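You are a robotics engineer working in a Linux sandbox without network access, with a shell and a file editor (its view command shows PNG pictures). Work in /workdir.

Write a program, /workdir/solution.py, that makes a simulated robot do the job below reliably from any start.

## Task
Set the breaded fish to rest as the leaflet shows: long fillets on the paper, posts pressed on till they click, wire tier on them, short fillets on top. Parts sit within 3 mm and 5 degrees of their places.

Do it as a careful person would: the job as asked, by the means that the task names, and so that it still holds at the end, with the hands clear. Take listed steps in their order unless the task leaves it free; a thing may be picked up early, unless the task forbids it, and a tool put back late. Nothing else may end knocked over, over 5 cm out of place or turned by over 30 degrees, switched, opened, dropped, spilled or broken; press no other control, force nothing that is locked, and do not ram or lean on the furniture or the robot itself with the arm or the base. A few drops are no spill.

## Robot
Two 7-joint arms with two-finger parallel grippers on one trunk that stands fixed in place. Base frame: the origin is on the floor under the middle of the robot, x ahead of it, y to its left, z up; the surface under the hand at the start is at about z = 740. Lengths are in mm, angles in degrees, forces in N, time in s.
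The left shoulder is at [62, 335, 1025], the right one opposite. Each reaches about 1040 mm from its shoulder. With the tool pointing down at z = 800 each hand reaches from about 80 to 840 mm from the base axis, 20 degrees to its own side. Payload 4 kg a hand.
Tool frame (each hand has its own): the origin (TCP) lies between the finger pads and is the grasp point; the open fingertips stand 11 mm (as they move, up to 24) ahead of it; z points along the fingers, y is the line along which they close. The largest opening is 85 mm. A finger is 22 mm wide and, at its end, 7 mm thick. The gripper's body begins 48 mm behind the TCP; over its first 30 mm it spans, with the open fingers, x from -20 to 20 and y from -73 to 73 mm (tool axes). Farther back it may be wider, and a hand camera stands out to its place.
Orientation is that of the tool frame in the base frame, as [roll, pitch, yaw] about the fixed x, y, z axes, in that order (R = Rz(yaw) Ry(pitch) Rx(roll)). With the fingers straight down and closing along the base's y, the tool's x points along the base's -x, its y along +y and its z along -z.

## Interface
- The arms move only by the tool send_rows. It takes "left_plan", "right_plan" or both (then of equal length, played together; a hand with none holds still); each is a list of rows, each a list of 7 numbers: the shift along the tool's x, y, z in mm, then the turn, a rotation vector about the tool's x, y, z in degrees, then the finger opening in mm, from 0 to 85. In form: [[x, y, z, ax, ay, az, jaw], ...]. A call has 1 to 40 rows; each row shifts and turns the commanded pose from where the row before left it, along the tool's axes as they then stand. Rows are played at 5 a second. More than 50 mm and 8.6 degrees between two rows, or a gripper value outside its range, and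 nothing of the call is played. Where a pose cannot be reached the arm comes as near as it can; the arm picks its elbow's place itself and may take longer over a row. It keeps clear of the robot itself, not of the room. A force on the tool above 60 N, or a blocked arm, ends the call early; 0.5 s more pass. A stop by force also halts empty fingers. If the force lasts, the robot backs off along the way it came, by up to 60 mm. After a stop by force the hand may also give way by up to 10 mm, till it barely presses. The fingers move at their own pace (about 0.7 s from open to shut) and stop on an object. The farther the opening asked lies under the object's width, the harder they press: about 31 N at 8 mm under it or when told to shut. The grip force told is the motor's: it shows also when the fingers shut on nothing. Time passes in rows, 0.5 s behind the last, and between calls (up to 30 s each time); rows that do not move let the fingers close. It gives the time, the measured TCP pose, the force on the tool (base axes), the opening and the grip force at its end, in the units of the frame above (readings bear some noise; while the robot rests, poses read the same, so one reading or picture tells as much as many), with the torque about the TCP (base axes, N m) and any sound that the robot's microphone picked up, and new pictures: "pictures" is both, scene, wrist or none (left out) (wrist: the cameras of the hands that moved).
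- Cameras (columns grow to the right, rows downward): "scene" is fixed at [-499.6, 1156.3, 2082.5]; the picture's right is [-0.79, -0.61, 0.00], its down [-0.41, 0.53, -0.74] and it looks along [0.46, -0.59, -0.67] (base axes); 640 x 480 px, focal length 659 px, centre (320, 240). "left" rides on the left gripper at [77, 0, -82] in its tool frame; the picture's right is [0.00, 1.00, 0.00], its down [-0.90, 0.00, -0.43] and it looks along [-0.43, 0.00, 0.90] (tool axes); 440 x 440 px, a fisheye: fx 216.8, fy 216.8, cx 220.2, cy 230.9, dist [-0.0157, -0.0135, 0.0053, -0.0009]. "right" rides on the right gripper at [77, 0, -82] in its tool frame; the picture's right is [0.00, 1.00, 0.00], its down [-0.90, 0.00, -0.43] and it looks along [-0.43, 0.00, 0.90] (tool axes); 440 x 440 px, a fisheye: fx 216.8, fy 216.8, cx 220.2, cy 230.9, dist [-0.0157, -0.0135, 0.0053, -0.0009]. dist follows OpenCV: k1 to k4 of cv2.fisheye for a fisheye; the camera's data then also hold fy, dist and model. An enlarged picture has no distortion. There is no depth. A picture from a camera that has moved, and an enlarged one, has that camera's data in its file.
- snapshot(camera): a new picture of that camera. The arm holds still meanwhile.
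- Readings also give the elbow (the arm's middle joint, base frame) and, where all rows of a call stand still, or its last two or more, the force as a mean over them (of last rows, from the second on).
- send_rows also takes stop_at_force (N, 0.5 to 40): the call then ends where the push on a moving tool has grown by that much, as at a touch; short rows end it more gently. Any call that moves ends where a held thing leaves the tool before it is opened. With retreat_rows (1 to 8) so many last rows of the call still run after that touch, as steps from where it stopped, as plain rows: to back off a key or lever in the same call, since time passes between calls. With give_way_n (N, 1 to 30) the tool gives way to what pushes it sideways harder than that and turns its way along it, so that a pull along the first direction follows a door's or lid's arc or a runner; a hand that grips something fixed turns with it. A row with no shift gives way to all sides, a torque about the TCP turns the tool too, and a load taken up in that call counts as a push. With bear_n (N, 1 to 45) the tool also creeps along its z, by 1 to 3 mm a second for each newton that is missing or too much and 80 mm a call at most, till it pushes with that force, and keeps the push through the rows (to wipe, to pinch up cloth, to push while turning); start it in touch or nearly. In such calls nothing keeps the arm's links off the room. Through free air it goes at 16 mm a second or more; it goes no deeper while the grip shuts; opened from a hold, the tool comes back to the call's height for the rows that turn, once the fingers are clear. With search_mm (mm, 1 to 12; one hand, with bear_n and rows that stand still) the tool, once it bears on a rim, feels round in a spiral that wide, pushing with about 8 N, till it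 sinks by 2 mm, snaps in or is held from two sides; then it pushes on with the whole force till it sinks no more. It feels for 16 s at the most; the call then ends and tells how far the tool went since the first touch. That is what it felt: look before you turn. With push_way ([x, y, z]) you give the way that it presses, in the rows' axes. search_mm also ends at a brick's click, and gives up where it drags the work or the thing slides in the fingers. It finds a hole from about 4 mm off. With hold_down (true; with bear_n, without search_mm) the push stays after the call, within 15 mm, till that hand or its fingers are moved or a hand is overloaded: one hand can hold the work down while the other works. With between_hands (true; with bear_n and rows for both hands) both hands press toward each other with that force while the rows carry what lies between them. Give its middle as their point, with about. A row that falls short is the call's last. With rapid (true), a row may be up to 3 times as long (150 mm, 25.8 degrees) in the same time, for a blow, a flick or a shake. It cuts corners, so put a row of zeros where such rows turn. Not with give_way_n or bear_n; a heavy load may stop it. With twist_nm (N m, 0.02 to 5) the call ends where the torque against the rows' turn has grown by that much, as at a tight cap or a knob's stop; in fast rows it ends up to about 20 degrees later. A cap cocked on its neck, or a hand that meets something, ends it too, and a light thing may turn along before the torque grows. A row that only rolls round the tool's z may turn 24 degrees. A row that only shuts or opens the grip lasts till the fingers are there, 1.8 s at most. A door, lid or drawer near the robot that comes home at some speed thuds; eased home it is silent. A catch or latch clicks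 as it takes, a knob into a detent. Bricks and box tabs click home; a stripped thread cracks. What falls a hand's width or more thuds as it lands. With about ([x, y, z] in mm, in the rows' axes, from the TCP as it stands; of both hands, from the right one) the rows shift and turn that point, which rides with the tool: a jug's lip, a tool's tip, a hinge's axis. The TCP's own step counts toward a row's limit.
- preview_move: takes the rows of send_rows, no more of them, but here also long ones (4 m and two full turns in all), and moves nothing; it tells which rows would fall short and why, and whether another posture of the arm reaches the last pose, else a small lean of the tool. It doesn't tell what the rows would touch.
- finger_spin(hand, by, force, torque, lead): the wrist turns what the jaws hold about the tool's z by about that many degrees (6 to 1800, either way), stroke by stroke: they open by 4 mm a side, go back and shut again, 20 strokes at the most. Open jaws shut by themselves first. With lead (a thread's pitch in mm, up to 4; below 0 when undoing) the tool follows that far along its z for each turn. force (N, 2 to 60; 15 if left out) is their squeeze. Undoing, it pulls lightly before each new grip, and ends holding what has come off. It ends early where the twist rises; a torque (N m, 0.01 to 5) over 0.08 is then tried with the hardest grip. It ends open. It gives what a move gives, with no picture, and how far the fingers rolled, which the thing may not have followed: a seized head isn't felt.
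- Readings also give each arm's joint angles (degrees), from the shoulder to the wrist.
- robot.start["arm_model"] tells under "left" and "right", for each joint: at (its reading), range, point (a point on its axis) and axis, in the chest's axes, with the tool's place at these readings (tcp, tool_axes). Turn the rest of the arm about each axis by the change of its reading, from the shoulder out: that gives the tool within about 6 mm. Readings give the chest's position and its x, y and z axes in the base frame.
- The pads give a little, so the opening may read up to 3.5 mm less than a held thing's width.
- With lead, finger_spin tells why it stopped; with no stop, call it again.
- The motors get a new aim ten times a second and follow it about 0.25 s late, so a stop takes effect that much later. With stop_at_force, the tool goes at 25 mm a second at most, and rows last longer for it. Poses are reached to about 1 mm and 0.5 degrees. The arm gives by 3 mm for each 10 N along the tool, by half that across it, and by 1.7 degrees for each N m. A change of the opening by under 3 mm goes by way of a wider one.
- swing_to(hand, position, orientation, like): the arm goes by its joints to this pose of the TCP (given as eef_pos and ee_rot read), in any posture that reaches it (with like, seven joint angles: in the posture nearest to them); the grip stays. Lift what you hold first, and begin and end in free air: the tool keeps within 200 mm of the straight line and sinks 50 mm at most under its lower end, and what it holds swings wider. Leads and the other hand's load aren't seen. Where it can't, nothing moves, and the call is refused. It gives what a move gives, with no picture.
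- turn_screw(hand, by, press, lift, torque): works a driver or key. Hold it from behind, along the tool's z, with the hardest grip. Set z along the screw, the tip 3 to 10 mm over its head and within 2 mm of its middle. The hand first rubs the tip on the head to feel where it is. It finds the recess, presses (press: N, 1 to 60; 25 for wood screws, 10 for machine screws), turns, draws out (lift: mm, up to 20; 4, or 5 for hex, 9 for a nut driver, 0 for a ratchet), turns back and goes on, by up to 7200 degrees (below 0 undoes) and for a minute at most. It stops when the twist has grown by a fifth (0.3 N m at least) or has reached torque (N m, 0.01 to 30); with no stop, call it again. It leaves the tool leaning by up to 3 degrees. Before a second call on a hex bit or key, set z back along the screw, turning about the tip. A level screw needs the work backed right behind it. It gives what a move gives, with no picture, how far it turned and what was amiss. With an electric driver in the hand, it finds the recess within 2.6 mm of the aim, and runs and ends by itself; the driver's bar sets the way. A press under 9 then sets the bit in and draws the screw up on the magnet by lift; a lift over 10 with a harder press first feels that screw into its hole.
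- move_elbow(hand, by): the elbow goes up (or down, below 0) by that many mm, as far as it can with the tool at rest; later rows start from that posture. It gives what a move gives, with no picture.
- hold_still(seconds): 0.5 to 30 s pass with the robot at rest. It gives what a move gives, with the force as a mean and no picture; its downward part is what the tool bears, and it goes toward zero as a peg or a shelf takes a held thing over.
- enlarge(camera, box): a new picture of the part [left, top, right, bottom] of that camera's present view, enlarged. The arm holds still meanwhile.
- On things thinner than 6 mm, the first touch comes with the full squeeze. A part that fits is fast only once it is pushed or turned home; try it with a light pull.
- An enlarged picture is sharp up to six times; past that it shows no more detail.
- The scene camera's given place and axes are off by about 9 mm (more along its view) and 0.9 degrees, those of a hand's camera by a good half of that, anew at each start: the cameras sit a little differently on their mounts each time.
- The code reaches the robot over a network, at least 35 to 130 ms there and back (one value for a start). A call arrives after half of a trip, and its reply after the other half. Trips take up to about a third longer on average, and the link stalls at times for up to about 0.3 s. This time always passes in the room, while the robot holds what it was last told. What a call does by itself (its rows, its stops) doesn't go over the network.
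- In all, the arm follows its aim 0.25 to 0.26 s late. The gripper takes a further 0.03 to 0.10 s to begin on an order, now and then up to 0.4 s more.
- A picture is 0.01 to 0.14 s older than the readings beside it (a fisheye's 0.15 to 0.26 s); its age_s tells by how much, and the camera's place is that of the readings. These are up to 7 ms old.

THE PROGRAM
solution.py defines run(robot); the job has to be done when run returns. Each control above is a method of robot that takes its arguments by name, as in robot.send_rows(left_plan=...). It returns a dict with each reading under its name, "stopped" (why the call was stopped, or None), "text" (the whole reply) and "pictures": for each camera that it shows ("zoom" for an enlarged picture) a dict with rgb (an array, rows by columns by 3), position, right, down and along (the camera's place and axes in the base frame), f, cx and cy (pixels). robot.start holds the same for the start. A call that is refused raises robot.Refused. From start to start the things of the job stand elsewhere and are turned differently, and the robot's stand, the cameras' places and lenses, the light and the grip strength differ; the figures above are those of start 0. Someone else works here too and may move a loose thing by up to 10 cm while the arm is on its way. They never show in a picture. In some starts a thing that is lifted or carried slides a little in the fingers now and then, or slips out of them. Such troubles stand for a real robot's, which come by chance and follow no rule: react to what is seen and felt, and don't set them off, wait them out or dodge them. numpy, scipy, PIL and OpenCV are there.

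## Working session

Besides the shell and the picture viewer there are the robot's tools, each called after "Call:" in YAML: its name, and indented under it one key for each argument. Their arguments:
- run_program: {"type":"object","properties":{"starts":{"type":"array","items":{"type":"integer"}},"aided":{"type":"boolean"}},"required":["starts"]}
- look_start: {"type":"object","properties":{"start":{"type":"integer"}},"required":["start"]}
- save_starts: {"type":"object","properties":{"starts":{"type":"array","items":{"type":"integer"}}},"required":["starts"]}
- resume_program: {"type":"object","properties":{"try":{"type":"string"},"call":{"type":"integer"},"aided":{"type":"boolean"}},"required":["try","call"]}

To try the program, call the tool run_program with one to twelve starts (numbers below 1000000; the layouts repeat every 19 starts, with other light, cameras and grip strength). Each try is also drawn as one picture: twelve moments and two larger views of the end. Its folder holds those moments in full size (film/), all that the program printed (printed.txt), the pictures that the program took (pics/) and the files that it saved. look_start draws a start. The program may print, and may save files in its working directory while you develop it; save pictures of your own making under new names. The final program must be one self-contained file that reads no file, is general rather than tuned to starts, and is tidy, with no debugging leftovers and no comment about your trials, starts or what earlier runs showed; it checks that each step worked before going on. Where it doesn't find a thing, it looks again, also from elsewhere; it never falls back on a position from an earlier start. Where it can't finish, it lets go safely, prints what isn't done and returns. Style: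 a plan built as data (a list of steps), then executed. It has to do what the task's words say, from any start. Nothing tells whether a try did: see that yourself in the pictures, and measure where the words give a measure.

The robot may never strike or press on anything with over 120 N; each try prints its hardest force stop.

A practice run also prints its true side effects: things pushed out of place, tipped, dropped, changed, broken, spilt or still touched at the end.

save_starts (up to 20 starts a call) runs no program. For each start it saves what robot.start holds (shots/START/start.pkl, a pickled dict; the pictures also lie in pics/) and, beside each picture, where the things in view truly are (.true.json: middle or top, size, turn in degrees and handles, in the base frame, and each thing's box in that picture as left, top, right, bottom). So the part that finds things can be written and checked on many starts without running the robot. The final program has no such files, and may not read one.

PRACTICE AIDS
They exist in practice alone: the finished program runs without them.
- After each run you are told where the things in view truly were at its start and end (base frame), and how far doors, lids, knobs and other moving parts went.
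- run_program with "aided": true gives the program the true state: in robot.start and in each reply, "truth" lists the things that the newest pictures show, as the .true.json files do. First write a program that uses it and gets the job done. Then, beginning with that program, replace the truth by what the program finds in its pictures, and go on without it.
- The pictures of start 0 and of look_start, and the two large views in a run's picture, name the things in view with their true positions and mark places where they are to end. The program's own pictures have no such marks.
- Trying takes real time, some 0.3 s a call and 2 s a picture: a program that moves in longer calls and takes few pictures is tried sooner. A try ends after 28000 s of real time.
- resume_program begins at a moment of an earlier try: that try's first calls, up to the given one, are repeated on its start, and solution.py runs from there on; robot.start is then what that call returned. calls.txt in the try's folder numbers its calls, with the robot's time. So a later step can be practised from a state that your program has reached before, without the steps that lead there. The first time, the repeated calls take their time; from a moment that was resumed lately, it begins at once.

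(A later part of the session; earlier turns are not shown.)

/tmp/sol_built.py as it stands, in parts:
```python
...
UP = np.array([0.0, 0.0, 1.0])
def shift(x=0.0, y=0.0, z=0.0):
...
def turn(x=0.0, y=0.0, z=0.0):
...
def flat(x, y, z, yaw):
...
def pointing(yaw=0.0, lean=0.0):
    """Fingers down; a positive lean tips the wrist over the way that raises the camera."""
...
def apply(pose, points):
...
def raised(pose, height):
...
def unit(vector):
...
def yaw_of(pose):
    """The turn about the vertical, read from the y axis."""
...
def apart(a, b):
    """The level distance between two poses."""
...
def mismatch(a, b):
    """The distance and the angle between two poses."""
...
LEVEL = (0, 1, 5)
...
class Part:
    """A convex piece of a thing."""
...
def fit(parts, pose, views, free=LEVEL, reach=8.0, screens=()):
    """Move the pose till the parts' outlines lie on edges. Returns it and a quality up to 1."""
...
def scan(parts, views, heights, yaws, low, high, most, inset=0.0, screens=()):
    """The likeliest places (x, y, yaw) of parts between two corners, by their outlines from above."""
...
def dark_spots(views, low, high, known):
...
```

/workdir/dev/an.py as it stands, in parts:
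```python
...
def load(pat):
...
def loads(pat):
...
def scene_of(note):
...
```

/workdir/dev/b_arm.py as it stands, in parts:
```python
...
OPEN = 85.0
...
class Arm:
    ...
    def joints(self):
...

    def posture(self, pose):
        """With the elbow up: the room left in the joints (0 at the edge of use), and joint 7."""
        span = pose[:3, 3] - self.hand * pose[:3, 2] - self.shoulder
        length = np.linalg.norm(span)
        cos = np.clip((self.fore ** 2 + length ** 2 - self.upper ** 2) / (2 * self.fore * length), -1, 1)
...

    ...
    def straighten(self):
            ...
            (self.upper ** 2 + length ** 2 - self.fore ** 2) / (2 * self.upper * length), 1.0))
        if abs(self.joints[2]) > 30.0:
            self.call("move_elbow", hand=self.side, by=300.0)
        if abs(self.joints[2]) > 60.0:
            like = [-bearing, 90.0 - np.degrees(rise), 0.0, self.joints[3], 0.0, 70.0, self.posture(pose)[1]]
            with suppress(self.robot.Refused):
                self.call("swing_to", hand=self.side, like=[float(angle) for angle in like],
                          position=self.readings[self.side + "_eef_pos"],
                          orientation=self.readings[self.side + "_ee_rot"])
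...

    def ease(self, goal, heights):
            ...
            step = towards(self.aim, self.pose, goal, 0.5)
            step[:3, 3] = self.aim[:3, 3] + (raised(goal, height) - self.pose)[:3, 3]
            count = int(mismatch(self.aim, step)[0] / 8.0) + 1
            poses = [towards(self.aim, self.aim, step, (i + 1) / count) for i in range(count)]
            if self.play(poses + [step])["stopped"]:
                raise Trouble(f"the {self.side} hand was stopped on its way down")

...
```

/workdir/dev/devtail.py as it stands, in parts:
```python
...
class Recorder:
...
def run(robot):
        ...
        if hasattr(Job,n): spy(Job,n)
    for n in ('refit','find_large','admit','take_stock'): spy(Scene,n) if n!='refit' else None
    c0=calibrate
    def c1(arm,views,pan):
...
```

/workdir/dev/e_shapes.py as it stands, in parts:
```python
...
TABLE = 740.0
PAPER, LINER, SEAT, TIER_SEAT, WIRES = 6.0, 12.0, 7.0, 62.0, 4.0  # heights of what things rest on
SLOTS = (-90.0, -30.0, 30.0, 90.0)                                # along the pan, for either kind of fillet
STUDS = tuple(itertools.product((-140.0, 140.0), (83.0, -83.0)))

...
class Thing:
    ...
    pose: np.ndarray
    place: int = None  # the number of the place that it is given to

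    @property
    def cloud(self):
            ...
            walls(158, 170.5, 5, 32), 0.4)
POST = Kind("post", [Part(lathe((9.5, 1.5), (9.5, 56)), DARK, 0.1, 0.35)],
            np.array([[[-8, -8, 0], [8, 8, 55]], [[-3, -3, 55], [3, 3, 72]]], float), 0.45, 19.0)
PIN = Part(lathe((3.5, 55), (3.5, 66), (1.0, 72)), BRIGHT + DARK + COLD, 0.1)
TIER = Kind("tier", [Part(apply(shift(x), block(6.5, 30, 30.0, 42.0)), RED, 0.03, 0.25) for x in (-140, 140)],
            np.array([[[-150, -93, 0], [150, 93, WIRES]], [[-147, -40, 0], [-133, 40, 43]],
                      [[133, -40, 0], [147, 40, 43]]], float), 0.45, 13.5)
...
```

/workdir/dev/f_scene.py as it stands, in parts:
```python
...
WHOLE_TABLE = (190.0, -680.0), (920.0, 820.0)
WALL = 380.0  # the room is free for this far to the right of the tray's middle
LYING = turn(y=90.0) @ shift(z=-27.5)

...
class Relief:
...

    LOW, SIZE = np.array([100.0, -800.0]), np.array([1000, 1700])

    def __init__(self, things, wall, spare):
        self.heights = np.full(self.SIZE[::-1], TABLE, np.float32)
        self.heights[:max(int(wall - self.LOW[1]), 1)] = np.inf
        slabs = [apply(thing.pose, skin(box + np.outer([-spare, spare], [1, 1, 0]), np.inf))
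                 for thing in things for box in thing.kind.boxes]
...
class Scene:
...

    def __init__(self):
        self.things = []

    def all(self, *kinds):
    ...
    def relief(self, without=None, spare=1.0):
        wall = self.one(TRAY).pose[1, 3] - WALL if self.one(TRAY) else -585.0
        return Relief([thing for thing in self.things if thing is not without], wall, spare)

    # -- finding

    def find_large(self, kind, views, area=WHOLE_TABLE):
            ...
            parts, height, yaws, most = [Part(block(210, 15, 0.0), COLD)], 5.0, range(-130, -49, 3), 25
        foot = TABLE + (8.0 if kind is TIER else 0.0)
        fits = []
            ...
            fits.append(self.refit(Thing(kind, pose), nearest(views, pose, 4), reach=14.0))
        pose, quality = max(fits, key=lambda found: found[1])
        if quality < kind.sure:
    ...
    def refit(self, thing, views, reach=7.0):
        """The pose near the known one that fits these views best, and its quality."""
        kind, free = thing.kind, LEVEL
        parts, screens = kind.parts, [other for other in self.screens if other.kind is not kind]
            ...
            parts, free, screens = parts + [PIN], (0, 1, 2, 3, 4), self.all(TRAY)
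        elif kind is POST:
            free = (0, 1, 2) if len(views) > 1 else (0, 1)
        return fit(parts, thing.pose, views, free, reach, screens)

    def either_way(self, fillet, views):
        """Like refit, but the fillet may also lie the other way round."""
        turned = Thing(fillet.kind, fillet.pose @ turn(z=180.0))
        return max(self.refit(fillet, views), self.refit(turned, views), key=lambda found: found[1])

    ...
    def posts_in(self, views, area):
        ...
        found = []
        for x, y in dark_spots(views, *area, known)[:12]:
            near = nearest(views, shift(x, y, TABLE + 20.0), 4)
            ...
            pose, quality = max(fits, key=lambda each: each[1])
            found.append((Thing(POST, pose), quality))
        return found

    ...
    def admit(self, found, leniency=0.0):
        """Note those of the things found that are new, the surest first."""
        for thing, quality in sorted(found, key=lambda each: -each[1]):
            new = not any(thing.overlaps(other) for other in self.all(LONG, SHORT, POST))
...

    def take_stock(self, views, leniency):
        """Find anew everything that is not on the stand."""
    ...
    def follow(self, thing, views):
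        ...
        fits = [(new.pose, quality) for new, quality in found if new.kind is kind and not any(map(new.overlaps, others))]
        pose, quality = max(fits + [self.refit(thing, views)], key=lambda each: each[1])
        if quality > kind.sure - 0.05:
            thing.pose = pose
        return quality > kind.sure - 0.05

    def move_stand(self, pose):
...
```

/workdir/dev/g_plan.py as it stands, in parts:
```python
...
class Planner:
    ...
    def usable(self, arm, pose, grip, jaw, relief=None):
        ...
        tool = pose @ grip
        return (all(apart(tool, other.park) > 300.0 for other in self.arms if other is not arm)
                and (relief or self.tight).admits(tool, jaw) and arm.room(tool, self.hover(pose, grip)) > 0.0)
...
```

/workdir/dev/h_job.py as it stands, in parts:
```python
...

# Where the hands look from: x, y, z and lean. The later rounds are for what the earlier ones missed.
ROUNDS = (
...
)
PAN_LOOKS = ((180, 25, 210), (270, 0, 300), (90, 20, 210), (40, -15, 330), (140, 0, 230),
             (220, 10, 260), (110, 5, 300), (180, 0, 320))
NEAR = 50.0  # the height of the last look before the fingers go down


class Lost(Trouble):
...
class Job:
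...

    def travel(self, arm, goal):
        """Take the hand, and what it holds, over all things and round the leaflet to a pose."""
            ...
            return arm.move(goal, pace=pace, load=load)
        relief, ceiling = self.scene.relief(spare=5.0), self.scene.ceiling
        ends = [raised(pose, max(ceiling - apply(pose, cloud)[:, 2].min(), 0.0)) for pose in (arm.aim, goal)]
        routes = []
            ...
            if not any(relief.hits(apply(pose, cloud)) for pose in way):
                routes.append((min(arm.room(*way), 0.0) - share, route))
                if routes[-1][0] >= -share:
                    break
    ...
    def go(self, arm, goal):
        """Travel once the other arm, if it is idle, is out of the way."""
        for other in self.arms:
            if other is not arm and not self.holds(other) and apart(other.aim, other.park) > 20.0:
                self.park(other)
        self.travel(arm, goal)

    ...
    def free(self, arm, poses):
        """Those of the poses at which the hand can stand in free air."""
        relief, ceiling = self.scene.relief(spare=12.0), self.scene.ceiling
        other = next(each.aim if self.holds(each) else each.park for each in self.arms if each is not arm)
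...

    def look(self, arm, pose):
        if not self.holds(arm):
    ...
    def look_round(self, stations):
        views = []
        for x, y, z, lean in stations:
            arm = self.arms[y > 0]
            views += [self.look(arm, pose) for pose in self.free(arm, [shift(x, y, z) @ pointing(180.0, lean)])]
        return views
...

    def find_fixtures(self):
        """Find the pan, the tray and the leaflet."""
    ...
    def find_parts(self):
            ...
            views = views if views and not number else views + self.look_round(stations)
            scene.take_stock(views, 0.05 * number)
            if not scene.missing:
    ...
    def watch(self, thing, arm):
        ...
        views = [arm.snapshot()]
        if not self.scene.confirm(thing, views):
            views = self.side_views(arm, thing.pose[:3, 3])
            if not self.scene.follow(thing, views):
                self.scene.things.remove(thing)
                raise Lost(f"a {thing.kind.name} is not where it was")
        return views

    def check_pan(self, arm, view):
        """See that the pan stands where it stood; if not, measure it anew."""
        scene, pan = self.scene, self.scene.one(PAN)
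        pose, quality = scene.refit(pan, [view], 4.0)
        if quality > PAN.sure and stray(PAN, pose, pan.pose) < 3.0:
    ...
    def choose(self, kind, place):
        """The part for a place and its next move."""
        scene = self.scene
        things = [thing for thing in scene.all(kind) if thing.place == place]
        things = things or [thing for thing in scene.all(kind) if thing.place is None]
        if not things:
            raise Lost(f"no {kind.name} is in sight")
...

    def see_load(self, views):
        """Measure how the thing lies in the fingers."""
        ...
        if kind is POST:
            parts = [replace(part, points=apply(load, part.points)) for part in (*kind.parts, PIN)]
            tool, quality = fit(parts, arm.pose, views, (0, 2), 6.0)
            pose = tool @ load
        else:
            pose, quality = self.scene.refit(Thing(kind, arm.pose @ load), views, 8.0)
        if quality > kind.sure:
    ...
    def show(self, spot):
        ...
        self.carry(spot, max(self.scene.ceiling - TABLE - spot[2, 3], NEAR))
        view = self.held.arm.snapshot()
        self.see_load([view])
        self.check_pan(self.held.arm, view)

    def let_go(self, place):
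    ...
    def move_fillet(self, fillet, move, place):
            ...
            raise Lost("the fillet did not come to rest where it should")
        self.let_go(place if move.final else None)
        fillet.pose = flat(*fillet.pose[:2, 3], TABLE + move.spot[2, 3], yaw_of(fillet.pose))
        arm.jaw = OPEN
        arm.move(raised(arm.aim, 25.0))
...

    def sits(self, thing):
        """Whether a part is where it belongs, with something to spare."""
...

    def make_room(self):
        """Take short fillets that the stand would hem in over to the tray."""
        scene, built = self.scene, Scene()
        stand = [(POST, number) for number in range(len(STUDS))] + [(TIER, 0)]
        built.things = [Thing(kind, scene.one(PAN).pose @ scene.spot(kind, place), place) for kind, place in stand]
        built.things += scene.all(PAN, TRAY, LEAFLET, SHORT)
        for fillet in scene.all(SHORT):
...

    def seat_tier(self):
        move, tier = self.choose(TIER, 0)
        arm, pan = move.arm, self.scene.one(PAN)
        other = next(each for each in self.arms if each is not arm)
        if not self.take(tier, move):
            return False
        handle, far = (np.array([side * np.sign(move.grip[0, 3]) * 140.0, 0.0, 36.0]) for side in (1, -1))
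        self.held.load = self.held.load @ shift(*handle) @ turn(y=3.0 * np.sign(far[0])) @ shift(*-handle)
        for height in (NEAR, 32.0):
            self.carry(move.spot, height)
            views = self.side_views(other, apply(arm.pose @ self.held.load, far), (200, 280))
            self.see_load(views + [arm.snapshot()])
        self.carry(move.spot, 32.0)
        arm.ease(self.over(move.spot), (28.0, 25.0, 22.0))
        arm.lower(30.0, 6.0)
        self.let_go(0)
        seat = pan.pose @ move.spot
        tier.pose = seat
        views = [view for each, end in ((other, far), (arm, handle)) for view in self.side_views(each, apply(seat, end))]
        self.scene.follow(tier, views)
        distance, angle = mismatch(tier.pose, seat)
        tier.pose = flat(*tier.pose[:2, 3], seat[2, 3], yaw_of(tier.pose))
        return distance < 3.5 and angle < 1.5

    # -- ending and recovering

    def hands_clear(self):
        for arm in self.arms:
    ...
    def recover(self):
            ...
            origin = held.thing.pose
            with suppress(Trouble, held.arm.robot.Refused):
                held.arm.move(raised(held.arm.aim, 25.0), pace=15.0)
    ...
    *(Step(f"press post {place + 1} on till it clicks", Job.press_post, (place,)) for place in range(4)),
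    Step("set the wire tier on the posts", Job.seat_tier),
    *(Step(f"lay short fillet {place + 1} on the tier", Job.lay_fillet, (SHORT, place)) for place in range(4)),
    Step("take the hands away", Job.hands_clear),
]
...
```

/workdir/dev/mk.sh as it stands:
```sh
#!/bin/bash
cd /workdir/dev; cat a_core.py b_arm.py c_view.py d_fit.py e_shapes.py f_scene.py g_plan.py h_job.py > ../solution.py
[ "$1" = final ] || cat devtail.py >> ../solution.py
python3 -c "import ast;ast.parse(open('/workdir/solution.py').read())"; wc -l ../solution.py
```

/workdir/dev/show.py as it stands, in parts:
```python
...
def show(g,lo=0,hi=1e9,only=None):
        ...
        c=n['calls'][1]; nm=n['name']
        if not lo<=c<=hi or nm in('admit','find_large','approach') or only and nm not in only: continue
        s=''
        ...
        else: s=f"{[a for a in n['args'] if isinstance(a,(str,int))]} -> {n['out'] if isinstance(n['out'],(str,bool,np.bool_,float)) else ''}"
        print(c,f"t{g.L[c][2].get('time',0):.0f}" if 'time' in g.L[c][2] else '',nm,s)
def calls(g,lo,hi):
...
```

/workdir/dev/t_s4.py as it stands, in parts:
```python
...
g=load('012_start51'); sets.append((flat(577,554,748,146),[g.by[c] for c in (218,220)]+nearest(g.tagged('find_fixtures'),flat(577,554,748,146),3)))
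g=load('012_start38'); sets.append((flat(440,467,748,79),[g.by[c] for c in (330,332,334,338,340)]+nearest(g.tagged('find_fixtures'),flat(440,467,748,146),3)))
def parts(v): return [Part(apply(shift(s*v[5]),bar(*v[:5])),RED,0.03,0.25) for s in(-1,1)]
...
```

View /workdir/my/a.png

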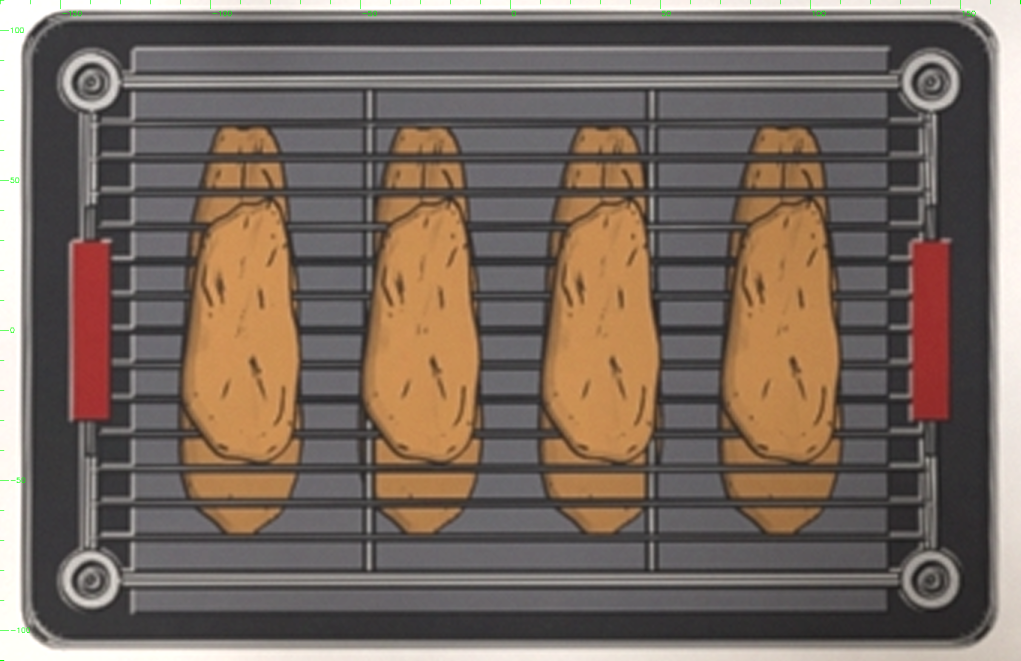

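```bash
cd /workdir/dev && cat > /tmp/e2.py <<'E'
import sys; sys.path.insert(0,'/workdir/dev')
from ed import *
B='b_arm.py'
cut(B,'    def posture(','        bend = ','''    def links(self, pose):
        """With the elbow up: where the shoulder, the elbow, the wrist and the TCP are."""
        wrist = pose[:3, 3] - self.hand * pose[:3, 2]
        ahead, length = unit(wrist - self.shoulder), np.linalg.norm(wrist - self.shoulder)
        cos = np.clip((self.upper ** 2 + length ** 2 - self.fore ** 2) / (2 * self.upper * length), -1, 1)
        elbow = self.shoulder + self.upper * (ahead * cos + unit(UP - ahead * ahead[2]) * np.sqrt(1 - cos ** 2))
        return np.array([self.shoulder, elbow, wrist, pose[:3, 3]])

    def gap(self, pose, other, other_pose):
        """How near the middle lines of the two arms come."""
        lines = [np.linspace(links[:-1], links[1:], 8).reshape(-1, 3)
                 for links in (self.links(pose), other.links(other_pose))]
        return np.linalg.norm(lines[0][:, None] - lines[1], axis=2).min()

    def posture(self, pose):
        """With the elbow up: the room left in the joints (0 at the edge of use), and joint 7."""
        shoulder, elbow, wrist, _ = self.links(pose)
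        span, forearm = wrist - shoulder, unit(wrist - elbow)
        length, across = np.linalg.norm(span), unit(np.cross(UP, span))
        hinge = unit(np.cross(forearm, pose[:3, 2]))
''')
cut(B,'        span = pose[:3, 3] - self.hand * pose[:3, 2] - self.shoulder\n        bearing','            with suppress','''        if abs(self.joints[2]) > 30.0:
            self.call("move_elbow", hand=self.side, by=300.0)
        if abs(self.joints[2]) > 60.0:
            _, elbow, wrist, _ = self.links(pose) - self.shoulder
            like = [-np.degrees(np.arctan2(wrist[1], wrist[0])), np.degrees(np.arccos(unit(elbow)[2])), 0.0,
                    self.joints[3], 0.0, 70.0, self.posture(pose)[1]]
''')
sub(B,'''            step[:3, 3] = self.aim[:3, 3] + (raised(goal, height) - self.pose)[:3, 3]
''','''            step[:3, 3] = self.aim[:3, 3] + (raised(goal, height) - self.pose)[:3, 3] * [0.65, 0.65, 1.0]
''')
sub(B,'if self.play(poses + [step])["stopped"]','if self.play(poses + [step] * 2)["stopped"]')
E_='e_shapes.py'
sub(E_,'lathe((9.5, 1.5), (9.5, 56))','lathe((9.5, 0.7), (9.5, 55.5))')
cut(E_,'TIER = Kind(','            np.array([[[-150','''FOOT = Part(lathe((9.5, 0.7), (9.5, 8)), DARK, 0.1, 0.5)
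HANDLE = np.concatenate([block(6.4, 26.5, 32.3, 40.5), block(3.3, 29.6, 32.3, 40.5), block(3.3, 26.5, 29.2, 43.6)])
TIER = Kind("tier", [Part(apply(shift(x), HANDLE), RED, 0.03, 0.25) for x in (-140, 140)],
''')
sub(E_,'''PAPER, LINER, SEAT, TIER_SEAT, WIRES = 6.0, 12.0, 7.0, 62.0, 4.0  # heights of what things rest on
SLOTS = (-90.0, -30.0, 30.0, 90.0)                                # along the pan, for either kind of fillet
''','''PAPER, LINER, BOARD, SEAT, TIER_SEAT, WIRES = 6.0, 12.0, 8.0, 7.0, 62.0, 4.0  # heights of what things rest on
SLOTS = (-90.0, -30.0, 30.0, 90.0)  # along the pan, for either kind of fillet
''')
F='f_scene.py'
sub(F,'''WALL = 380.0  # the room is free for this far to the right of the tray's middle
''','''ROOM = np.array([-380.0, 1150.0])  # the hands stay between these distances to the left of the tray's middle
''')
sub(F,'''    def __init__(self, things, wall, spare):
        self.heights = np.full(self.SIZE[::-1], TABLE, np.float32)
        self.heights[:max(int(wall - self.LOW[1]), 1)] = np.inf
''','''    def __init__(self, things, room, spare):
        right, left = np.clip(room - self.LOW[1], 1, self.SIZE[1] - 1).astype(int)
        self.heights = np.full(self.SIZE[::-1], np.inf, np.float32)
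        self.heights[right:left] = TABLE
''')
sub(F,'np.array([1000, 1700])','np.array([1000, 1800])')
sub(F,'''    def __init__(self):
        self.things = []
''','''    def __init__(self, things=()):
        self.things = list(things)
        self.doubted = []  # things that a near look did not bear out
''')
cut(F,'        wall = self.one(TRAY)','    # -- finding','''        room = ROOM + (self.one(TRAY).pose[1, 3] if self.one(TRAY) else -205.0)
        return Relief([thing for thing in self.things if thing is not without], room, spare)

''')
cut(F,'        foot = TABLE + (8.0','        pose, quality = max(fits','''        feet = [TABLE + BOARD, TABLE + TIER_SEAT] if kind is TIER else [TABLE]
        screens, fits = self.all(TRAY) if kind is LEAFLET else (), []
        for foot in feet if self.one(POST, len(STUDS) - 1) else feet[:1]:
            for x, y, yaw in scan(parts, views, [foot + height], yaws, *area, most, screens=screens):
                pose = flat(x, y, foot, yaw) @ shift(y=-15.0 * (kind is LEAFLET))
                near = nearest(views, pose, 4)
                pose, quality = self.refit(Thing(kind, pose), near, reach=14.0)
                if kind is TIER:
                    quality = min(fit([handle], pose, near, (2,), 1.0)[1] for handle in parts)
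                fits.append((pose, quality))
''')
sub(F,'''        elif kind is POST:
            free = (0, 1, 2) if len(views) > 1 else (0, 1)
        return fit(parts, thing.pose, views, free, reach, screens)
''','''        elif kind is POST:
            free = (0, 1)
            if len(views) > 1:
                pose = fit(parts, pose, views, (0, 1, 2), reach, screens)[0]
                x, y, z = pose[:3, 3]
                pose = raised(pose, min(self.support(x, y) - z, TABLE + BOARD - z, key=abs))
        return fit(parts, pose, views, free, reach, screens)
''')
sub(F,'kind, free = thing.kind, LEVEL','kind, pose, free = thing.kind, thing.pose, LEVEL')
sub(F,'for x, y in dark_spots(views, *area, known)[:12]:','for x, y in dark_spots(views, *area, known)[:14]:')
sub(F,'''            found.append((Thing(POST, pose), quality))
''','''            found.append((Thing(POST, pose), quality - 0.15 * (len(near) < 2)))
''')
cut(F,'        for thing, quality in sorted(found','    def take_stock','''        found = [(any(map(thing.overlaps, self.doubted)), quality, thing) for thing, quality in found]
        for doubted, quality, thing in sorted(found, key=lambda each: 0.2 * each[0] - each[1]):
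            new = not any(map(thing.overlaps, self.all(POST, *FILLETS)))
            wanted = len(self.all(thing.kind)) < 4 and not self.on_leaflet(thing.pose[:3, 3])
            if new and wanted and quality > thing.kind.sure - leniency and (leniency or not doubted):
                self.things.append(thing)

''')
sub(F,'''        pose, quality = max(fits + [self.refit(thing, views)], key=lambda each: each[1])
        if quality > kind.sure - 0.05:
            thing.pose = pose
        return quality > kind.sure - 0.05
''','''        pose, quality = self.refit(thing, views)
        pose, quality = max(fits + [(pose, quality + 0.07)], key=lambda each: each[1])
        if quality > kind.sure:
            thing.pose = pose
        return quality > kind.sure
''')
H='h_job.py'
cut(H,'# Where the hands look from','PAN_LOOKS','''# Where the hands look from: x, y, z, yaw and lean. The second round is for what the first one missed.
ROUNDS = (
    [(400, -465, 960, 20, 0), (580, -465, 1000, 180, 15), (580, -220, 1000, 180, 15), (400, -220, 960, -20, 0),
     (400, 570, 960, -5, 0), (580, 560, 1000, 180, 15), (580, 300, 1000, 180, 15), (580, 40, 1000, 180, 15),
     (400, 40, 960, 0, 0), (410, 350, 960, 43, 0)],
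    [(x, y, 910, 90, 15) for y in (-410, -250, -90, 70, 230, 390, 550) for x in (350, 510, 670)],
)
''')
sub(H,'for x, y, z, lean in stations','for x, y, z, yaw, lean in stations')
sub(H,'pointing(180.0, lean)])]','pointing(yaw, lean)])]')
sub(H,'''    def travel(self, arm, goal):''','''    def other(self, arm):
        return self.arms[arm is self.arms[0]]

    def surroundings(self, arm):
        """The scene that an arm has to keep clear of, with what the other arm holds."""
        held = self.holds(self.other(arm))
        return Scene(self.scene.things + ([Thing(held.thing.kind, held.arm.pose @ held.load)] if held else []))

    def travel(self, arm, goal):''')
sub(H,'''        relief, ceiling = self.scene.relief(spare=5.0), self.scene.ceiling
''','''        scene, other = self.surroundings(arm), self.other(arm)
        relief, ceiling = scene.relief(spare=5.0), scene.ceiling + (20.0 if held and held.thing.kind is TIER else 0.0)
''')
sub(H,'''                routes.append((min(arm.room(*way), 0.0) - share, route))
''','''                gap = min(arm.gap(pose, other, other.aim) for pose in way)
                routes.append((min(arm.room(*way), gap - 170.0, 0.0) - share, route))
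''')
cut(H,'        for other in self.arms:\n            if other is not arm and not','        self.travel(arm, goal)','''        other = self.other(arm)
        if not self.holds(other) and apart(other.aim, other.park) > 20.0:
            self.park(other)
''')
cut(H,'        relief, ceiling = self.scene.relief(spare=12.0)','    def look(','''        scene, other = self.surroundings(arm), self.other(arm)
        relief, lowest = scene.relief(spare=12.0), scene.ceiling + (55.0 if self.holds(arm) else 15.0)
        waiting = other.aim if self.holds(other) else other.park
        return [pose for pose in poses if pose[2, 3] > lowest and arm.room(pose) > 2.0
                and arm.gap(pose, other, waiting) > 240.0 and relief.admits(pose, OPEN)]

''')
sub(H,'''                self.scene.things.remove(thing)
                raise Lost(f"a {thing.kind.name} is not where it was")
        return views
''','''                raise self.give_up(thing)
        return views

    def give_up(self, thing):
        self.scene.things.remove(thing)
        self.scene.doubted.append(thing)
        return Lost(f"a {thing.kind.name} is not where it was")
''')
sub(H,'''            scene.confirm(thing, views)
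''','''            pose, quality = scene.refit(thing, views, 4.0)
            thing.pose = pose if quality > thing.kind.sure - 0.1 else thing.pose
''')
sub(H,'''            parts = [replace(part, points=apply(load, part.points)) for part in (*kind.parts, PIN)]
            tool, quality = fit(parts, arm.pose, views, (0, 2), 6.0)
''','''            tool, quality = fit([replace(FOOT, points=apply(load, FOOT.points))], arm.pose, views, (0, 1), 6.0)
''')
sub(H,'''        scene, built = self.scene, Scene()
        stand = [(POST, number) for number in range(len(STUDS))] + [(TIER, 0)]
        built.things = [Thing(kind, scene.one(PAN).pose @ scene.spot(kind, place), place) for kind, place in stand]
''','''        scene = self.scene
        stand = [(POST, number) for number in range(len(STUDS))] + [(TIER, 0)]
        built = Scene(Thing(kind, scene.one(PAN).pose @ scene.spot(kind, place), place) for kind, place in stand)
''')
cut(H,'    def sits(','    def make_room','''    def sits(self, fillet, slack):
        """Whether a fillet is where it belongs, with more to spare the less often it has been laid."""
        if not fillet:
            return False
        distance, angle = mismatch(fillet.pose, self.scene.one(PAN).pose @ self.scene.spot(fillet.kind, fillet.place))
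        return distance < min(1.3 + 0.3 * fillet.laid + slack, 2.6) and angle < 3.2

    def lay_fillet(self, kind, place, slack=0.0):
        if not self.sits(self.scene.one(kind, place), slack):
            move, fillet = self.choose(kind, place)
            if move.jaw:
                self.move_fillet(fillet, move, place)
            else:
                self.drag(fillet, move)
        return self.sits(self.scene.one(kind, place), slack)

    def check_fillets(self, kind):
        """Look once more at a whole layer, and lay again what has moved."""
        pan = self.scene.one(PAN)
        arm = min(self.arms, key=lambda each: apart(each.aim, pan.pose))
        views = self.side_views(arm, apply(pan.pose, self.scene.spot(kind, 0)[2, 3] * UP), (220, 270))
        self.check_pan(arm, views)
        for fillet in self.scene.all(kind):
            if not self.scene.follow(fillet, views):
                raise self.give_up(fillet)
        return all(self.lay_fillet(kind, place, 0.7) for place in range(len(SLOTS)))

''')
sub(H,'''        self.let_go(place if move.final else None)
''','''        self.let_go(place if move.final else None)
        fillet.laid += move.final
''')
sub(E_,'''    place: int = None  # the number of the place that it is given to
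''','''    place: int = None  # the number of the place that it is given to
    laid: int = 0      # how often it has been set down there
''')
sub(H,'def check_pan(self, arm, view):','def check_pan(self, arm, views):')
sub(H,'scene.refit(pan, [view], 4.0)','scene.refit(pan, views, 4.0)')
sub(H,'''        view = self.held.arm.snapshot()
        self.see_load([view])
        self.check_pan(self.held.arm, view)
''','''        views = [self.held.arm.snapshot()]
        self.see_load(views)
        self.check_pan(self.held.arm, views)
''')
cut(H,'    def seat_tier(','    # -- ending','''    def seat_tier(self):
        """One hand carries the tier by a handle while the other one watches its far end."""
        move, tier = self.choose(TIER, 0)
        arm, other = move.arm, self.other(move.arm)
        if not self.take(tier, move):
            return False
        near, far = (np.array([side * np.sign(move.grip[0, 3]) * 140.0, 0.0, 36.0]) for side in (1, -1))
        self.held.load = self.held.load @ shift(*near) @ turn(y=DROOP * np.sign(far[0])) @ shift(*-near)
        self.carry(move.spot, NEAR)
        views = self.side_views(other, apply(arm.pose @ self.held.load, far), (220, 280))
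        self.see_load(views + [arm.snapshot()], 14.0)
        arm.move(raised(self.over(move.spot), 36.0), pace=10.0)
        self.see_load([other.snapshot(), arm.snapshot()])
        arm.ease(self.over(move.spot), (31.0, 27.0, 24.0))
        arm.lower(30.0, 6.0)
        self.let_go(0)
        seat = self.scene.one(PAN).pose @ move.spot
        tier.pose, quality = self.scene.refit(Thing(TIER, seat), [other.snapshot(), arm.snapshot()], 12.0)
        if quality < TIER.sure:
            raise self.give_up(tier)
        distance, angle = mismatch(tier.pose, seat)
        if distance > 3.5 or angle > 1.5:
            return False
        tier.pose = flat(*tier.pose[:2, 3], seat[2, 3], yaw_of(tier.pose))
        return True

''')
sub(H,'def see_load(self, views):','def see_load(self, views, reach=8.0):')
sub(H,'Thing(kind, arm.pose @ load), views, 8.0)','Thing(kind, arm.pose @ load), views, reach)')
sub(H,'''NEAR = 50.0  # the height of the last look before the fingers go down
''','''NEAR = 50.0  # the height of the last look before the fingers go down
DROOP = 3.0  # by about this angle the tier sags when it hangs by one handle
''')
sub(H,'''    Step("set the wire tier''','''    Step("check the long fillets", Job.check_fillets, (LONG,)),
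    Step("set the wire tier''')
sub(H,'''    Step("take the hands away"''','''    Step("check the short fillets", Job.check_fillets, (SHORT,)),
    Step("take the hands away"''')
sub('g_plan.py','all(apart(tool, other.park) > 300.0 for other','all(apart(tool, other.park) > 280.0 for other')
sub('devtail.py',"""    for n in ('refit','find_large','admit','take_stock'): spy(Scene,n) if n!='refit' else None
""","""    for n in ('find_large','admit','take_stock'): spy(Scene,n)
    f0=fit; fits=[]
    def f1(parts,pose,views,*a,**k):
        r=f0(parts,pose,views,*a,**k); fits.append((len(robot.log)-1,[v.call for v in views],r[0],r[1])); return r
    globals()['fit']=f1; robot.notes.append(dict(name='fits',calls=(0,0),args=[],out=fits,cpu=0,things=None,held=None,mounts=None))
""")
sub('show.py',"nm in('admit','find_large','approach')","nm in('admit','find_large','approach','fits')")
sub('show.py',"""        print(c,f"t""","""        if nm in('watch','see_load','check_pan'): s+=' q '+' '.join([f'{f[3]:.2f}' for m in g.notes if m['name']=='fits' for f in m['out'] if f[0]==c][:3])
        print(c,f"t""")
E
python3 /tmp/e2.py && ./mk.sh && export OMP_NUM_THREADS=1 OPENBLAS_NUM_THREADS=1 && cat > t_s5.py <<'E'
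from show import *
g=load('012_start38')
for n in g.notes:
    if n['name']=='take_stock':
        c=n['calls'][1]; V=[v for v in g.views if c-24<=v.call<=c] if c>60 else g.tagged('find_fixtures'); sc=scene_of(n); sc.take_stock(V,0)
        print(c,len(V),[(t.kind.name[:2],*t.pose[:3,3].round().astype(int).tolist()) for t in sc.things if t.kind in(POST,TIER)])
for g in loads('012*'):
  for n in g.notes:
    if n['name']=='see_load' and n['held'] and n['held'][1]=='post':
        c=n['calls'][1]; L=[m for m in g.notes if m['name']=='take' and m['calls'][1]<c][-1]['held'][2]; v=g.by[c]
        t,q=fit([replace(FOOT,points=apply(L,FOOT.points))],v.tool,[v],(0,1),6); print(c,truth_at(g,c,POST,v.tool@L),'->',truth_at(g,c,POST,t@L),round(q,2))
a=g.arms['right']; print(a.posture(flat(548,142,869,0)@pointing(-90)),a.links(a.park))
E
timeout 500 python3 t_s5.py
```

```text
1594 ../solution.py
49 10 [('ti', 440, 467, 747), ('po', 333, 161, 740), ('po', 611, 198, 740)]
248 12 [('po', 548, 195, 747), ('po', 382, 195, 747), ('po', 548, -85, 747), ('ti', 440, 467, 747)]
276 12 [('po', 548, 195, 747), ('po', 382, 195, 747), ('po', 548, -85, 747), ('ti', 440, 467, 747)]
305 11 [('po', 548, 195, 747), ('po', 382, 195, 747), ('po', 548, -85, 747), ('ti', 440, 467, 747), ('po', 284, -49, 743)]
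370 10 [('po', 548, 195, 747), ('po', 382, 195, 747), ('po', 548, -85, 747), ('po', 382, -85, 747), ('ti', 440, 467, 747)]
414 10 [('po', 548, 195, 747), ('po', 382, 195, 747), ('po', 548, -85, 747), ('po', 382, -85, 747), ('ti', 440, 467, 747)]
457 10 [('po', 548, 195, 747), ('po', 382, 195, 747), ('po', 548, -85, 747), ('po', 382, -85, 747), ('ti', 440, 467, 747)]
500 10 [('po', 548, 195, 747), ('po', 382, 195, 747), ('po', 548, -85, 747), ('po', 382, -85, 747), ('ti', 440, 467, 747)]
159 err [ 0.1 -0.6  0.3]  -> err [-0.3 -0.3  0.3]  0.73
180 err [ 0.3  0.  -1. ]  -> err [ 0.5 -0.5 -1. ]  0.73
206 err [ 0.2  0.3 -1.4]  -> err [-0.8 -0.2 -1.2]  0.85
318 err [-0.3  0.4 -1.5]  -> err [-0.4 -0.4 -1.4]  0.75
148 err [-0.  -0.6  1.1]  -> err [-0.2 -0.7  1.1]  0.83
167 err [ 0.8 -0.6  2.1]  -> err [ 0.7 -0.6  2.1]  0.8
187 err [-0.1 -1.5  1.5]  -> err [-0.3 -1.2  1.5]  0.83
207 err [ 0.6 -0.6  1.6]  -> err [ 0.3 -0.3  1.6]  0.82
(np.float64(10.751782154646378), np.float64(45.672430188886864)) [[  59.83 -335.18 1024.8 ]
 [ 149.91 -372.53 1434.15]
 [ 385.   -470.   1249.5 ]
 [ 385.   -470.    940.  ]]
```

Call:
run_program:
  starts: [57,58,59,65,74]
  aided: true

```text
start 57: the program ran to its end; ended at 222 s after 70 calls; force stops 0; side effects: none; picture: runs/013_start57/film.png
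truly, at the start (base frame, mm): lined resting pan middle [465.0, 55.0, 750.0], turned -90.0 degrees; upper wire tier middle [440.0, 467.0, 769.0], turned 79.0 degrees; long breaded fillet middle [526.0, -198.0, 762.0], turned -87.0 degrees; long breaded fillet middle [518.0, -266.0, 762.0], turned 88.0 degrees; long breaded fillet middle [549.0, -483.0, 750.0], turned 77.0 degrees; long breaded fillet middle [506.0, -366.0, 762.0], turned 91.0 degrees; short breaded fillet middle [298.0, -116.0, 750.0], turned -64.0 degrees; short breaded fillet middle [371.0, -266.0, 762.0], turned 88.0 degrees; short breaded fillet middle [379.0, -334.0, 762.0], turned -92.0 degrees; short breaded fillet middle [355.0, -422.0, 762.0], turned 103.0 degrees; rack post middle [264.0, 334.0, 776.0], turned -131.0 degrees; rack post middle [282.0, -51.0, 776.0], turned 117.0 degrees; rack post middle [333.0, 161.0, 776.0], turned -170.0 degrees; rack post middle [611.0, 199.0, 776.0], turned -102.0 degrees; black dredging tray middle [460.0, -300.0, 756.0], turned -90.0 degrees; white drying board middle [465.0, 384.0, 750.0], turned -87.0 degrees
truly, at the end (base frame, mm): lined resting pan middle [465.0, 55.0, 750.0], turned -90.0 degrees; upper wire tier middle [440.0, 467.0, 769.0], turned 79.0 degrees; long breaded fillet middle [526.0, -198.0, 762.0], turned -87.0 degrees; long breaded fillet middle [518.0, -266.0, 762.0], turned 88.0 degrees; long breaded fillet middle [549.0, -483.0, 750.0], turned 77.0 degrees; long breaded fillet middle [506.0, -366.0, 762.0], turned 91.0 degrees; short breaded fillet middle [298.0, -116.0, 750.0], turned -64.0 degrees; short breaded fillet middle [371.0, -266.0, 762.0], turned 88.0 degrees; short breaded fillet middle [379.0, -334.0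, 762.0], turned -92.0 degrees; short breaded fillet middle [355.0, -422.0, 762.0], turned 103.0 degrees; rack post middle [264.0, 334.0, 776.0], turned -131.0 degrees; rack post middle [282.0, -51.0, 776.0], turned 117.0 degrees; rack post middle [333.0, 161.0, 776.0], turned -170.0 degrees; rack post middle [611.0, 199.0, 776.0], turned -102.0 degrees; black dredging tray middle [460.0, -300.0, 756.0], turned -90.0 degrees; white drying board middle [465.0, 384.0, 750.0], turned -87.0 degrees
find the pan, the tray and the leaflet: the tray was not found
find the pan, the tray and the leaflet: the tray was not found
find the pan, the tray and the leaflet: the tray was not found
Not done: find the pan, the tray and the leaflet; calibrate camera 1 on the pan; calibrate camera 2 on the pan; find the parts; lay long fillet 1 on the paper; lay long fillet 2 on the paper; lay long fillet 3 on the paper; lay long fillet 4 on the paper; make room round the pan; press post 1 on till it clicks; press post 2 on till it clicks; press post 3 on till it clicks; press post 4 on till it clicks; check the long fillets; set the wire tier on the posts; lay short fillet 1 on the tier; lay short fillet 2 on the tier; lay short fillet 3 on the tier; lay short fillet 4 on the tier; check the short fillets
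calls 71 pics 33 t 221.9 cpu 6

start 58: the program ran to its end; ended at 102 s after 36 calls; force stops 0; side effects: none; picture: runs/013_start58/film.png
truly, at the start (base frame, mm): lined resting pan middle [615.0, 155.0, 750.0], turned -90.0 degrees; upper wire tier middle [646.0, 574.0, 769.0], turned 16.0 degrees; long breaded fillet middle [690.0, -84.0, 762.0], turned 76.0 degrees; long breaded fillet middle [668.0, -166.0, 762.0], turned 88.0 degrees; long breaded fillet middle [676.0, -234.0, 762.0], turned -92.0 degrees; long breaded fillet middle [668.0, -302.0, 762.0], turned 93.0 degrees; short breaded fillet middle [451.0, 3.0, 750.0], turned 135.0 degrees; short breaded fillet middle [521.0, -166.0, 762.0], turned 88.0 degrees; short breaded fillet middle [529.0, -234.0, 762.0], turned -92.0 degrees; short breaded fillet middle [521.0, -302.0, 762.0], turned 93.0 degrees; rack post middle [440.0, 153.0, 776.0], turned 116.0 degrees; rack post middle [531.0, 391.0, 784.0], turned -17.0 degrees; rack post middle [454.0, 379.0, 784.0], turned -51.0 degrees; rack post middle [780.0, 216.0, 776.0], turned 157.0 degrees; black dredging tray middle [610.0, -200.0, 756.0], turned -90.0 degrees; white drying board middle [607.0, 483.0, 750.0], turned -89.0 degrees
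truly, at the end (base frame, mm): lined resting pan middle [615.0, 155.0, 750.0], turned -90.0 degrees; upper wire tier middle [646.0, 574.0, 769.0], turned 16.0 degrees; long breaded fillet middle [690.0, -84.0, 762.0], turned 76.0 degrees; long breaded fillet middle [668.0, -166.0, 762.0], turned 88.0 degrees; long breaded fillet middle [676.0, -234.0, 762.0], turned -92.0 degrees; long breaded fillet middle [668.0, -302.0, 762.0], turned 93.0 degrees; short breaded fillet middle [451.0, 3.0, 750.0], turned 135.0 degrees; short breaded fillet middle [521.0, -166.0, 762.0], turned 88.0 degrees; short breaded fillet middle [529.0, -234.0, 762.0], turned -92.0 degrees; short breaded fillet middle [521.0, -302.0, 762.0], turned 93.0 degrees; rack post middle [440.0, 153.0, 776.0], turned 116.0 degrees; rack post middle [531.0, 391.0, 784.0], turned -17.0 degrees; rack post middle [454.0, 379.0, 784.0], turned -51.0 degrees; rack post middle [780.0, 216.0, 776.0], turned 157.0 degrees; white drying board middle [607.0, 483.0, 750.0], turned -89.0 degrees; black dredging tray middle [610.0, -200.0, 756.0], turned -90.0 degrees
calibrate camera 1 on the pan: the views of the pan do not agree
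calibrate camera 1 on the pan: the views of the pan do not agree
calibrate camera 1 on the pan: the views of the pan do not agree
calibrate camera 1 on the pan: the views of the pan do not agree
Not done: calibrate camera 1 on the pan; calibrate camera 2 on the pan; find the parts; lay long fillet 1 on the paper; lay long fillet 2 on the paper; lay long fillet 3 on the paper; lay long fillet 4 on the paper; make room round the pan; press post 1 on till it clicks; press post 2 on till it clicks; press post 3 on till it clicks; press post 4 on till it clicks; check the long fillets; set the wire tier on the posts; lay short fillet 1 on the tier; lay short fillet 2 on the tier; lay short fillet 3 on the tier; lay short fillet 4 on the tier; check the short fillets
calls 37 pics 17 t 101.8 cpu 4

start 59: the program ran to its end; ended at 218 s after 71 calls; force stops 0; side effects: none; picture: runs/013_start59/film.png
truly, at the start (base frame, mm): lined resting pan middle [515.0, 55.0, 750.0], turned -90.0 degrees; upper wire tier middle [486.0, 516.0, 769.0], turned 49.0 degrees; long breaded fillet middle [576.0, -198.0, 762.0], turned -87.0 degrees; long breaded fillet middle [568.0, -266.0, 762.0], turned 88.0 degrees; long breaded fillet middle [455.0, -487.0, 750.0], turned 75.0 degrees; long breaded fillet middle [642.0, -376.0, 762.0], turned 16.0 degrees; short breaded fillet middle [429.0, -198.0, 762.0], turned -87.0 degrees; short breaded fillet middle [656.0, -82.0, 750.0], turned -177.0 degrees; short breaded fillet middle [429.0, -334.0, 762.0], turned -92.0 degrees; short breaded fillet middle [421.0, -402.0, 762.0], turned 93.0 degrees; rack post middle [695.0, 238.0, 776.0], turned -159.0 degrees; rack post middle [684.0, 121.0, 776.0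], turned 80.0 degrees; rack post middle [384.0, 84.0, 776.0], turned -14.0 degrees; rack post middle [327.0, 214.0, 776.0], turned -168.0 degrees; black dredging tray middle [510.0, -300.0, 756.0], turned -90.0 degrees; resting stand leaflet middle [848.0, -14.0, 873.0], turned -100.0 degrees
truly, at the end (base frame, mm): lined resting pan middle [515.0, 55.0, 750.0], turned -90.0 degrees; upper wire tier middle [486.0, 516.0, 769.0], turned 49.0 degrees; long breaded fillet middle [576.0, -198.0, 762.0], turned -87.0 degrees; long breaded fillet middle [568.0, -266.0, 762.0], turned 88.0 degrees; long breaded fillet middle [455.0, -487.0, 750.0], turned 75.0 degrees; long breaded fillet middle [642.0, -376.0, 762.0], turned 16.0 degrees; short breaded fillet middle [429.0, -198.0, 762.0], turned -87.0 degrees; short breaded fillet middle [656.0, -82.0, 750.0], turned -177.0 degrees; short breaded fillet middle [429.0, -334.0, 762.0], turned -92.0 degrees; short breaded fillet middle [421.0, -402.0, 762.0], turned 93.0 degrees; rack post middle [695.0, 238.0, 776.0], turned -159.0 degrees; rack post middle [684.0, 121.0, 776.0], turned 80.0 degrees; rack post middle [384.0, 84.0, 776.0], turned -14.0 degrees; rack post middle [327.0, 214.0, 776.0], turned -168.0 degrees; black dredging tray middle [510.0, -300.0, 756.0], turned -90.0 degrees; white drying board middle [505.0, 390.0, 750.0], turned -90.0 degrees
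find the pan, the tray and the leaflet: the tray was not found
find the pan, the tray and the leaflet: the tray was not found
find the pan, the tray and the leaflet: the tray was not found
Not done: find the pan, the tray and the leaflet; calibrate camera 1 on the pan; calibrate camera 2 on the pan; find the parts; lay long fillet 1 on the paper; lay long fillet 2 on the paper; lay long fillet 3 on the paper; lay long fillet 4 on the paper; make room round the pan; press post 1 on till it clicks; press post 2 on till it clicks; press post 3 on till it clicks; press post 4 on till it clicks; check the long fillets; set the wire tier on the posts; lay short fillet 1 on the tier; lay short fillet 2 on the tier; lay short fillet 3 on the tier; lay short fillet 4 on the tier; check the short fillets
calls 72 pics 33 t 218.4 cpu 5

start 65: the program ran to its end; ended at 216 s after 71 calls; force stops 0; side effects: none; picture: runs/013_start65/film.png
truly, at the start (base frame, mm): lined resting pan middle [642.0, 151.0, 750.0], turned -88.0 degrees; upper wire tier middle [562.0, 615.0, 769.0], turned -178.0 degrees; long breaded fillet middle [676.0, -98.0, 762.0], turned -87.0 degrees; long breaded fillet middle [648.0, -175.0, 762.0], turned 87.0 degrees; long breaded fillet middle [641.0, -290.0, 762.0], turned -86.0 degrees; long breaded fillet middle [682.0, -396.0, 750.0], turned 116.0 degrees; short breaded fillet middle [419.0, -60.0, 750.0], turned 3.0 degrees; short breaded fillet middle [437.0, 127.0, 750.0], turned -171.0 degrees; short breaded fillet middle [512.0, -181.0, 762.0], turned -118.0 degrees; short breaded fillet middle [531.0, -396.0, 750.0], turned -145.0 degrees; rack post middle [426.0, 279.0, 776.0], turned 159.0 degrees;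 rack post middle [459.0, 217.0, 776.0], turned -101.0 degrees; rack post middle [725.0, 387.0, 784.0], turned -62.0 degrees; rack post middle [435.0, 322.0, 776.0], turned -170.0 degrees; black dredging tray middle [610.0, -200.0, 756.0], turned -90.0 degrees; white drying board middle [605.0, 490.0, 750.0], turned -90.0 degrees
truly, at the end (base frame, mm): lined resting pan middle [642.0, 151.0, 750.0], turned -88.0 degrees; upper wire tier middle [562.0, 615.0, 769.0], turned -178.0 degrees; long breaded fillet middle [676.0, -98.0, 762.0], turned -87.0 degrees; long breaded fillet middle [648.0, -175.0, 762.0], turned 87.0 degrees; long breaded fillet middle [641.0, -290.0, 762.0], turned -86.0 degrees; long breaded fillet middle [682.0, -396.0, 750.0], turned 116.0 degrees; short breaded fillet middle [419.0, -60.0, 750.0], turned 3.0 degrees; short breaded fillet middle [437.0, 127.0, 750.0], turned -171.0 degrees; short breaded fillet middle [512.0, -181.0, 762.0], turned -118.0 degrees; short breaded fillet middle [531.0, -396.0, 750.0], turned -145.0 degrees; rack post middle [426.0, 279.0, 776.0], turned 159.0 degrees; rack post middle [459.0, 217.0, 776.0], turned -101.0 degrees; rack post middle [725.0, 387.0, 784.0], turned -62.0 degrees; rack post middle [435.0, 322.0, 776.0], turned -170.0 degrees; white drying board middle [605.0, 490.0, 750.0], turned -90.0 degrees; black dredging tray middle [610.0, -200.0, 756.0], turned -90.0 degrees
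find the pan, the tray and the leaflet: the pan was not found
find the pan, the tray and the leaflet: the pan was not found
find the pan, the tray and the leaflet: the pan was not found
Not done: find the pan, the tray and the leaflet; calibrate camera 1 on the pan; calibrate camera 2 on the pan; find the parts; lay long fillet 1 on the paper; lay long fillet 2 on the paper; lay long fillet 3 on the paper; lay long fillet 4 on the paper; make room round the pan; press post 1 on till it clicks; press post 2 on till it clicks; press post 3 on till it clicks; press post 4 on till it clicks; check the long fillets; set the wire tier on the posts; lay short fillet 1 on the tier; lay short fillet 2 on the tier; lay short fillet 3 on the tier; lay short fillet 4 on the tier; check the short fillets
calls 72 pics 33 t 215.8 cpu 3

start 74: the program ran to its end; ended at 218 s after 70 calls; force stops 0; side effects: none; picture: runs/013_start74/film.png
truly, at the start (base frame, mm): lined resting pan middle [566.0, 53.0, 750.0], turned -92.0 degrees; upper wire tier middle [614.0, 483.0, 769.0], turned -30.0 degrees; long breaded fillet middle [645.0, -203.0, 762.0], turned -89.0 degrees; long breaded fillet middle [618.0, -266.0, 762.0], turned 88.0 degrees; long breaded fillet middle [626.0, -334.0, 762.0], turned -92.0 degrees; long breaded fillet middle [679.0, -480.0, 750.0], turned -93.0 degrees; short breaded fillet middle [479.0, -198.0, 762.0], turned -87.0 degrees; short breaded fillet middle [471.0, -266.0, 762.0], turned 88.0 degrees; short breaded fillet middle [369.0, -259.0, 750.0], turned -170.0 degrees; short breaded fillet middle [489.0, -419.0, 762.0], turned 109.0 degrees; rack post middle [383.0, 59.0, 776.0], turned -120.0 degrees; rack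 post middle [735.0, 222.0, 776.0], turned 13.0 degrees; rack post middle [722.0, -13.0, 776.0], turned -47.0 degrees; rack post middle [529.0, 227.0, 762.0], turned -20.0 degrees; black dredging tray middle [560.0, -300.0, 756.0], turned -90.0 degrees
truly, at the end (base frame, mm): lined resting pan middle [566.0, 53.0, 750.0], turned -92.0 degrees; upper wire tier middle [614.0, 483.0, 769.0], turned -30.0 degrees; long breaded fillet middle [645.0, -203.0, 762.0], turned -89.0 degrees; long breaded fillet middle [618.0, -266.0, 762.0], turned 88.0 degrees; long breaded fillet middle [626.0, -334.0, 762.0], turned -92.0 degrees; long breaded fillet middle [679.0, -480.0, 750.0], turned -93.0 degrees; short breaded fillet middle [479.0, -198.0, 762.0], turned -87.0 degrees; short breaded fillet middle [471.0, -266.0, 762.0], turned 88.0 degrees; short breaded fillet middle [369.0, -259.0, 750.0], turned -170.0 degrees; short breaded fillet middle [489.0, -419.0, 762.0], turned 109.0 degrees; rack post middle [383.0, 59.0, 776.0], turned -120.0 degrees; rack post middle [735.0, 222.0, 776.0], turned 13.0 degrees; rack post middle [722.0, -13.0, 776.0], turned -47.0 degrees; rack post middle [529.0, 227.0, 762.0], turned -20.0 degrees; black dredging tray middle [560.0, -300.0, 756.0], turned -90.0 degrees; white drying board middle [564.0, 405.0, 750.0], turned -85.0 degrees
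find the pan, the tray and the leaflet: the tray was not found
find the pan, the tray and the leaflet: the tray was not found
find the pan, the tray and the leaflet: the tray was not found
Not done: find the pan, the tray and the leaflet; calibrate camera 1 on the pan; calibrate camera 2 on the pan; find the parts; lay long fillet 1 on the paper; lay long fillet 2 on the paper; lay long fillet 3 on the paper; lay long fillet 4 on the paper; make room round the pan; press post 1 on till it clicks; press post 2 on till it clicks; press post 3 on till it clicks; press post 4 on till it clicks; check the long fillets; set the wire tier on the posts; lay short fillet 1 on the tier; lay short fillet 2 on the tier; lay short fillet 3 on the tier; lay short fillet 4 on the tier; check the short fillets
calls 71 pics 33 t 217.6 cpu 5
```

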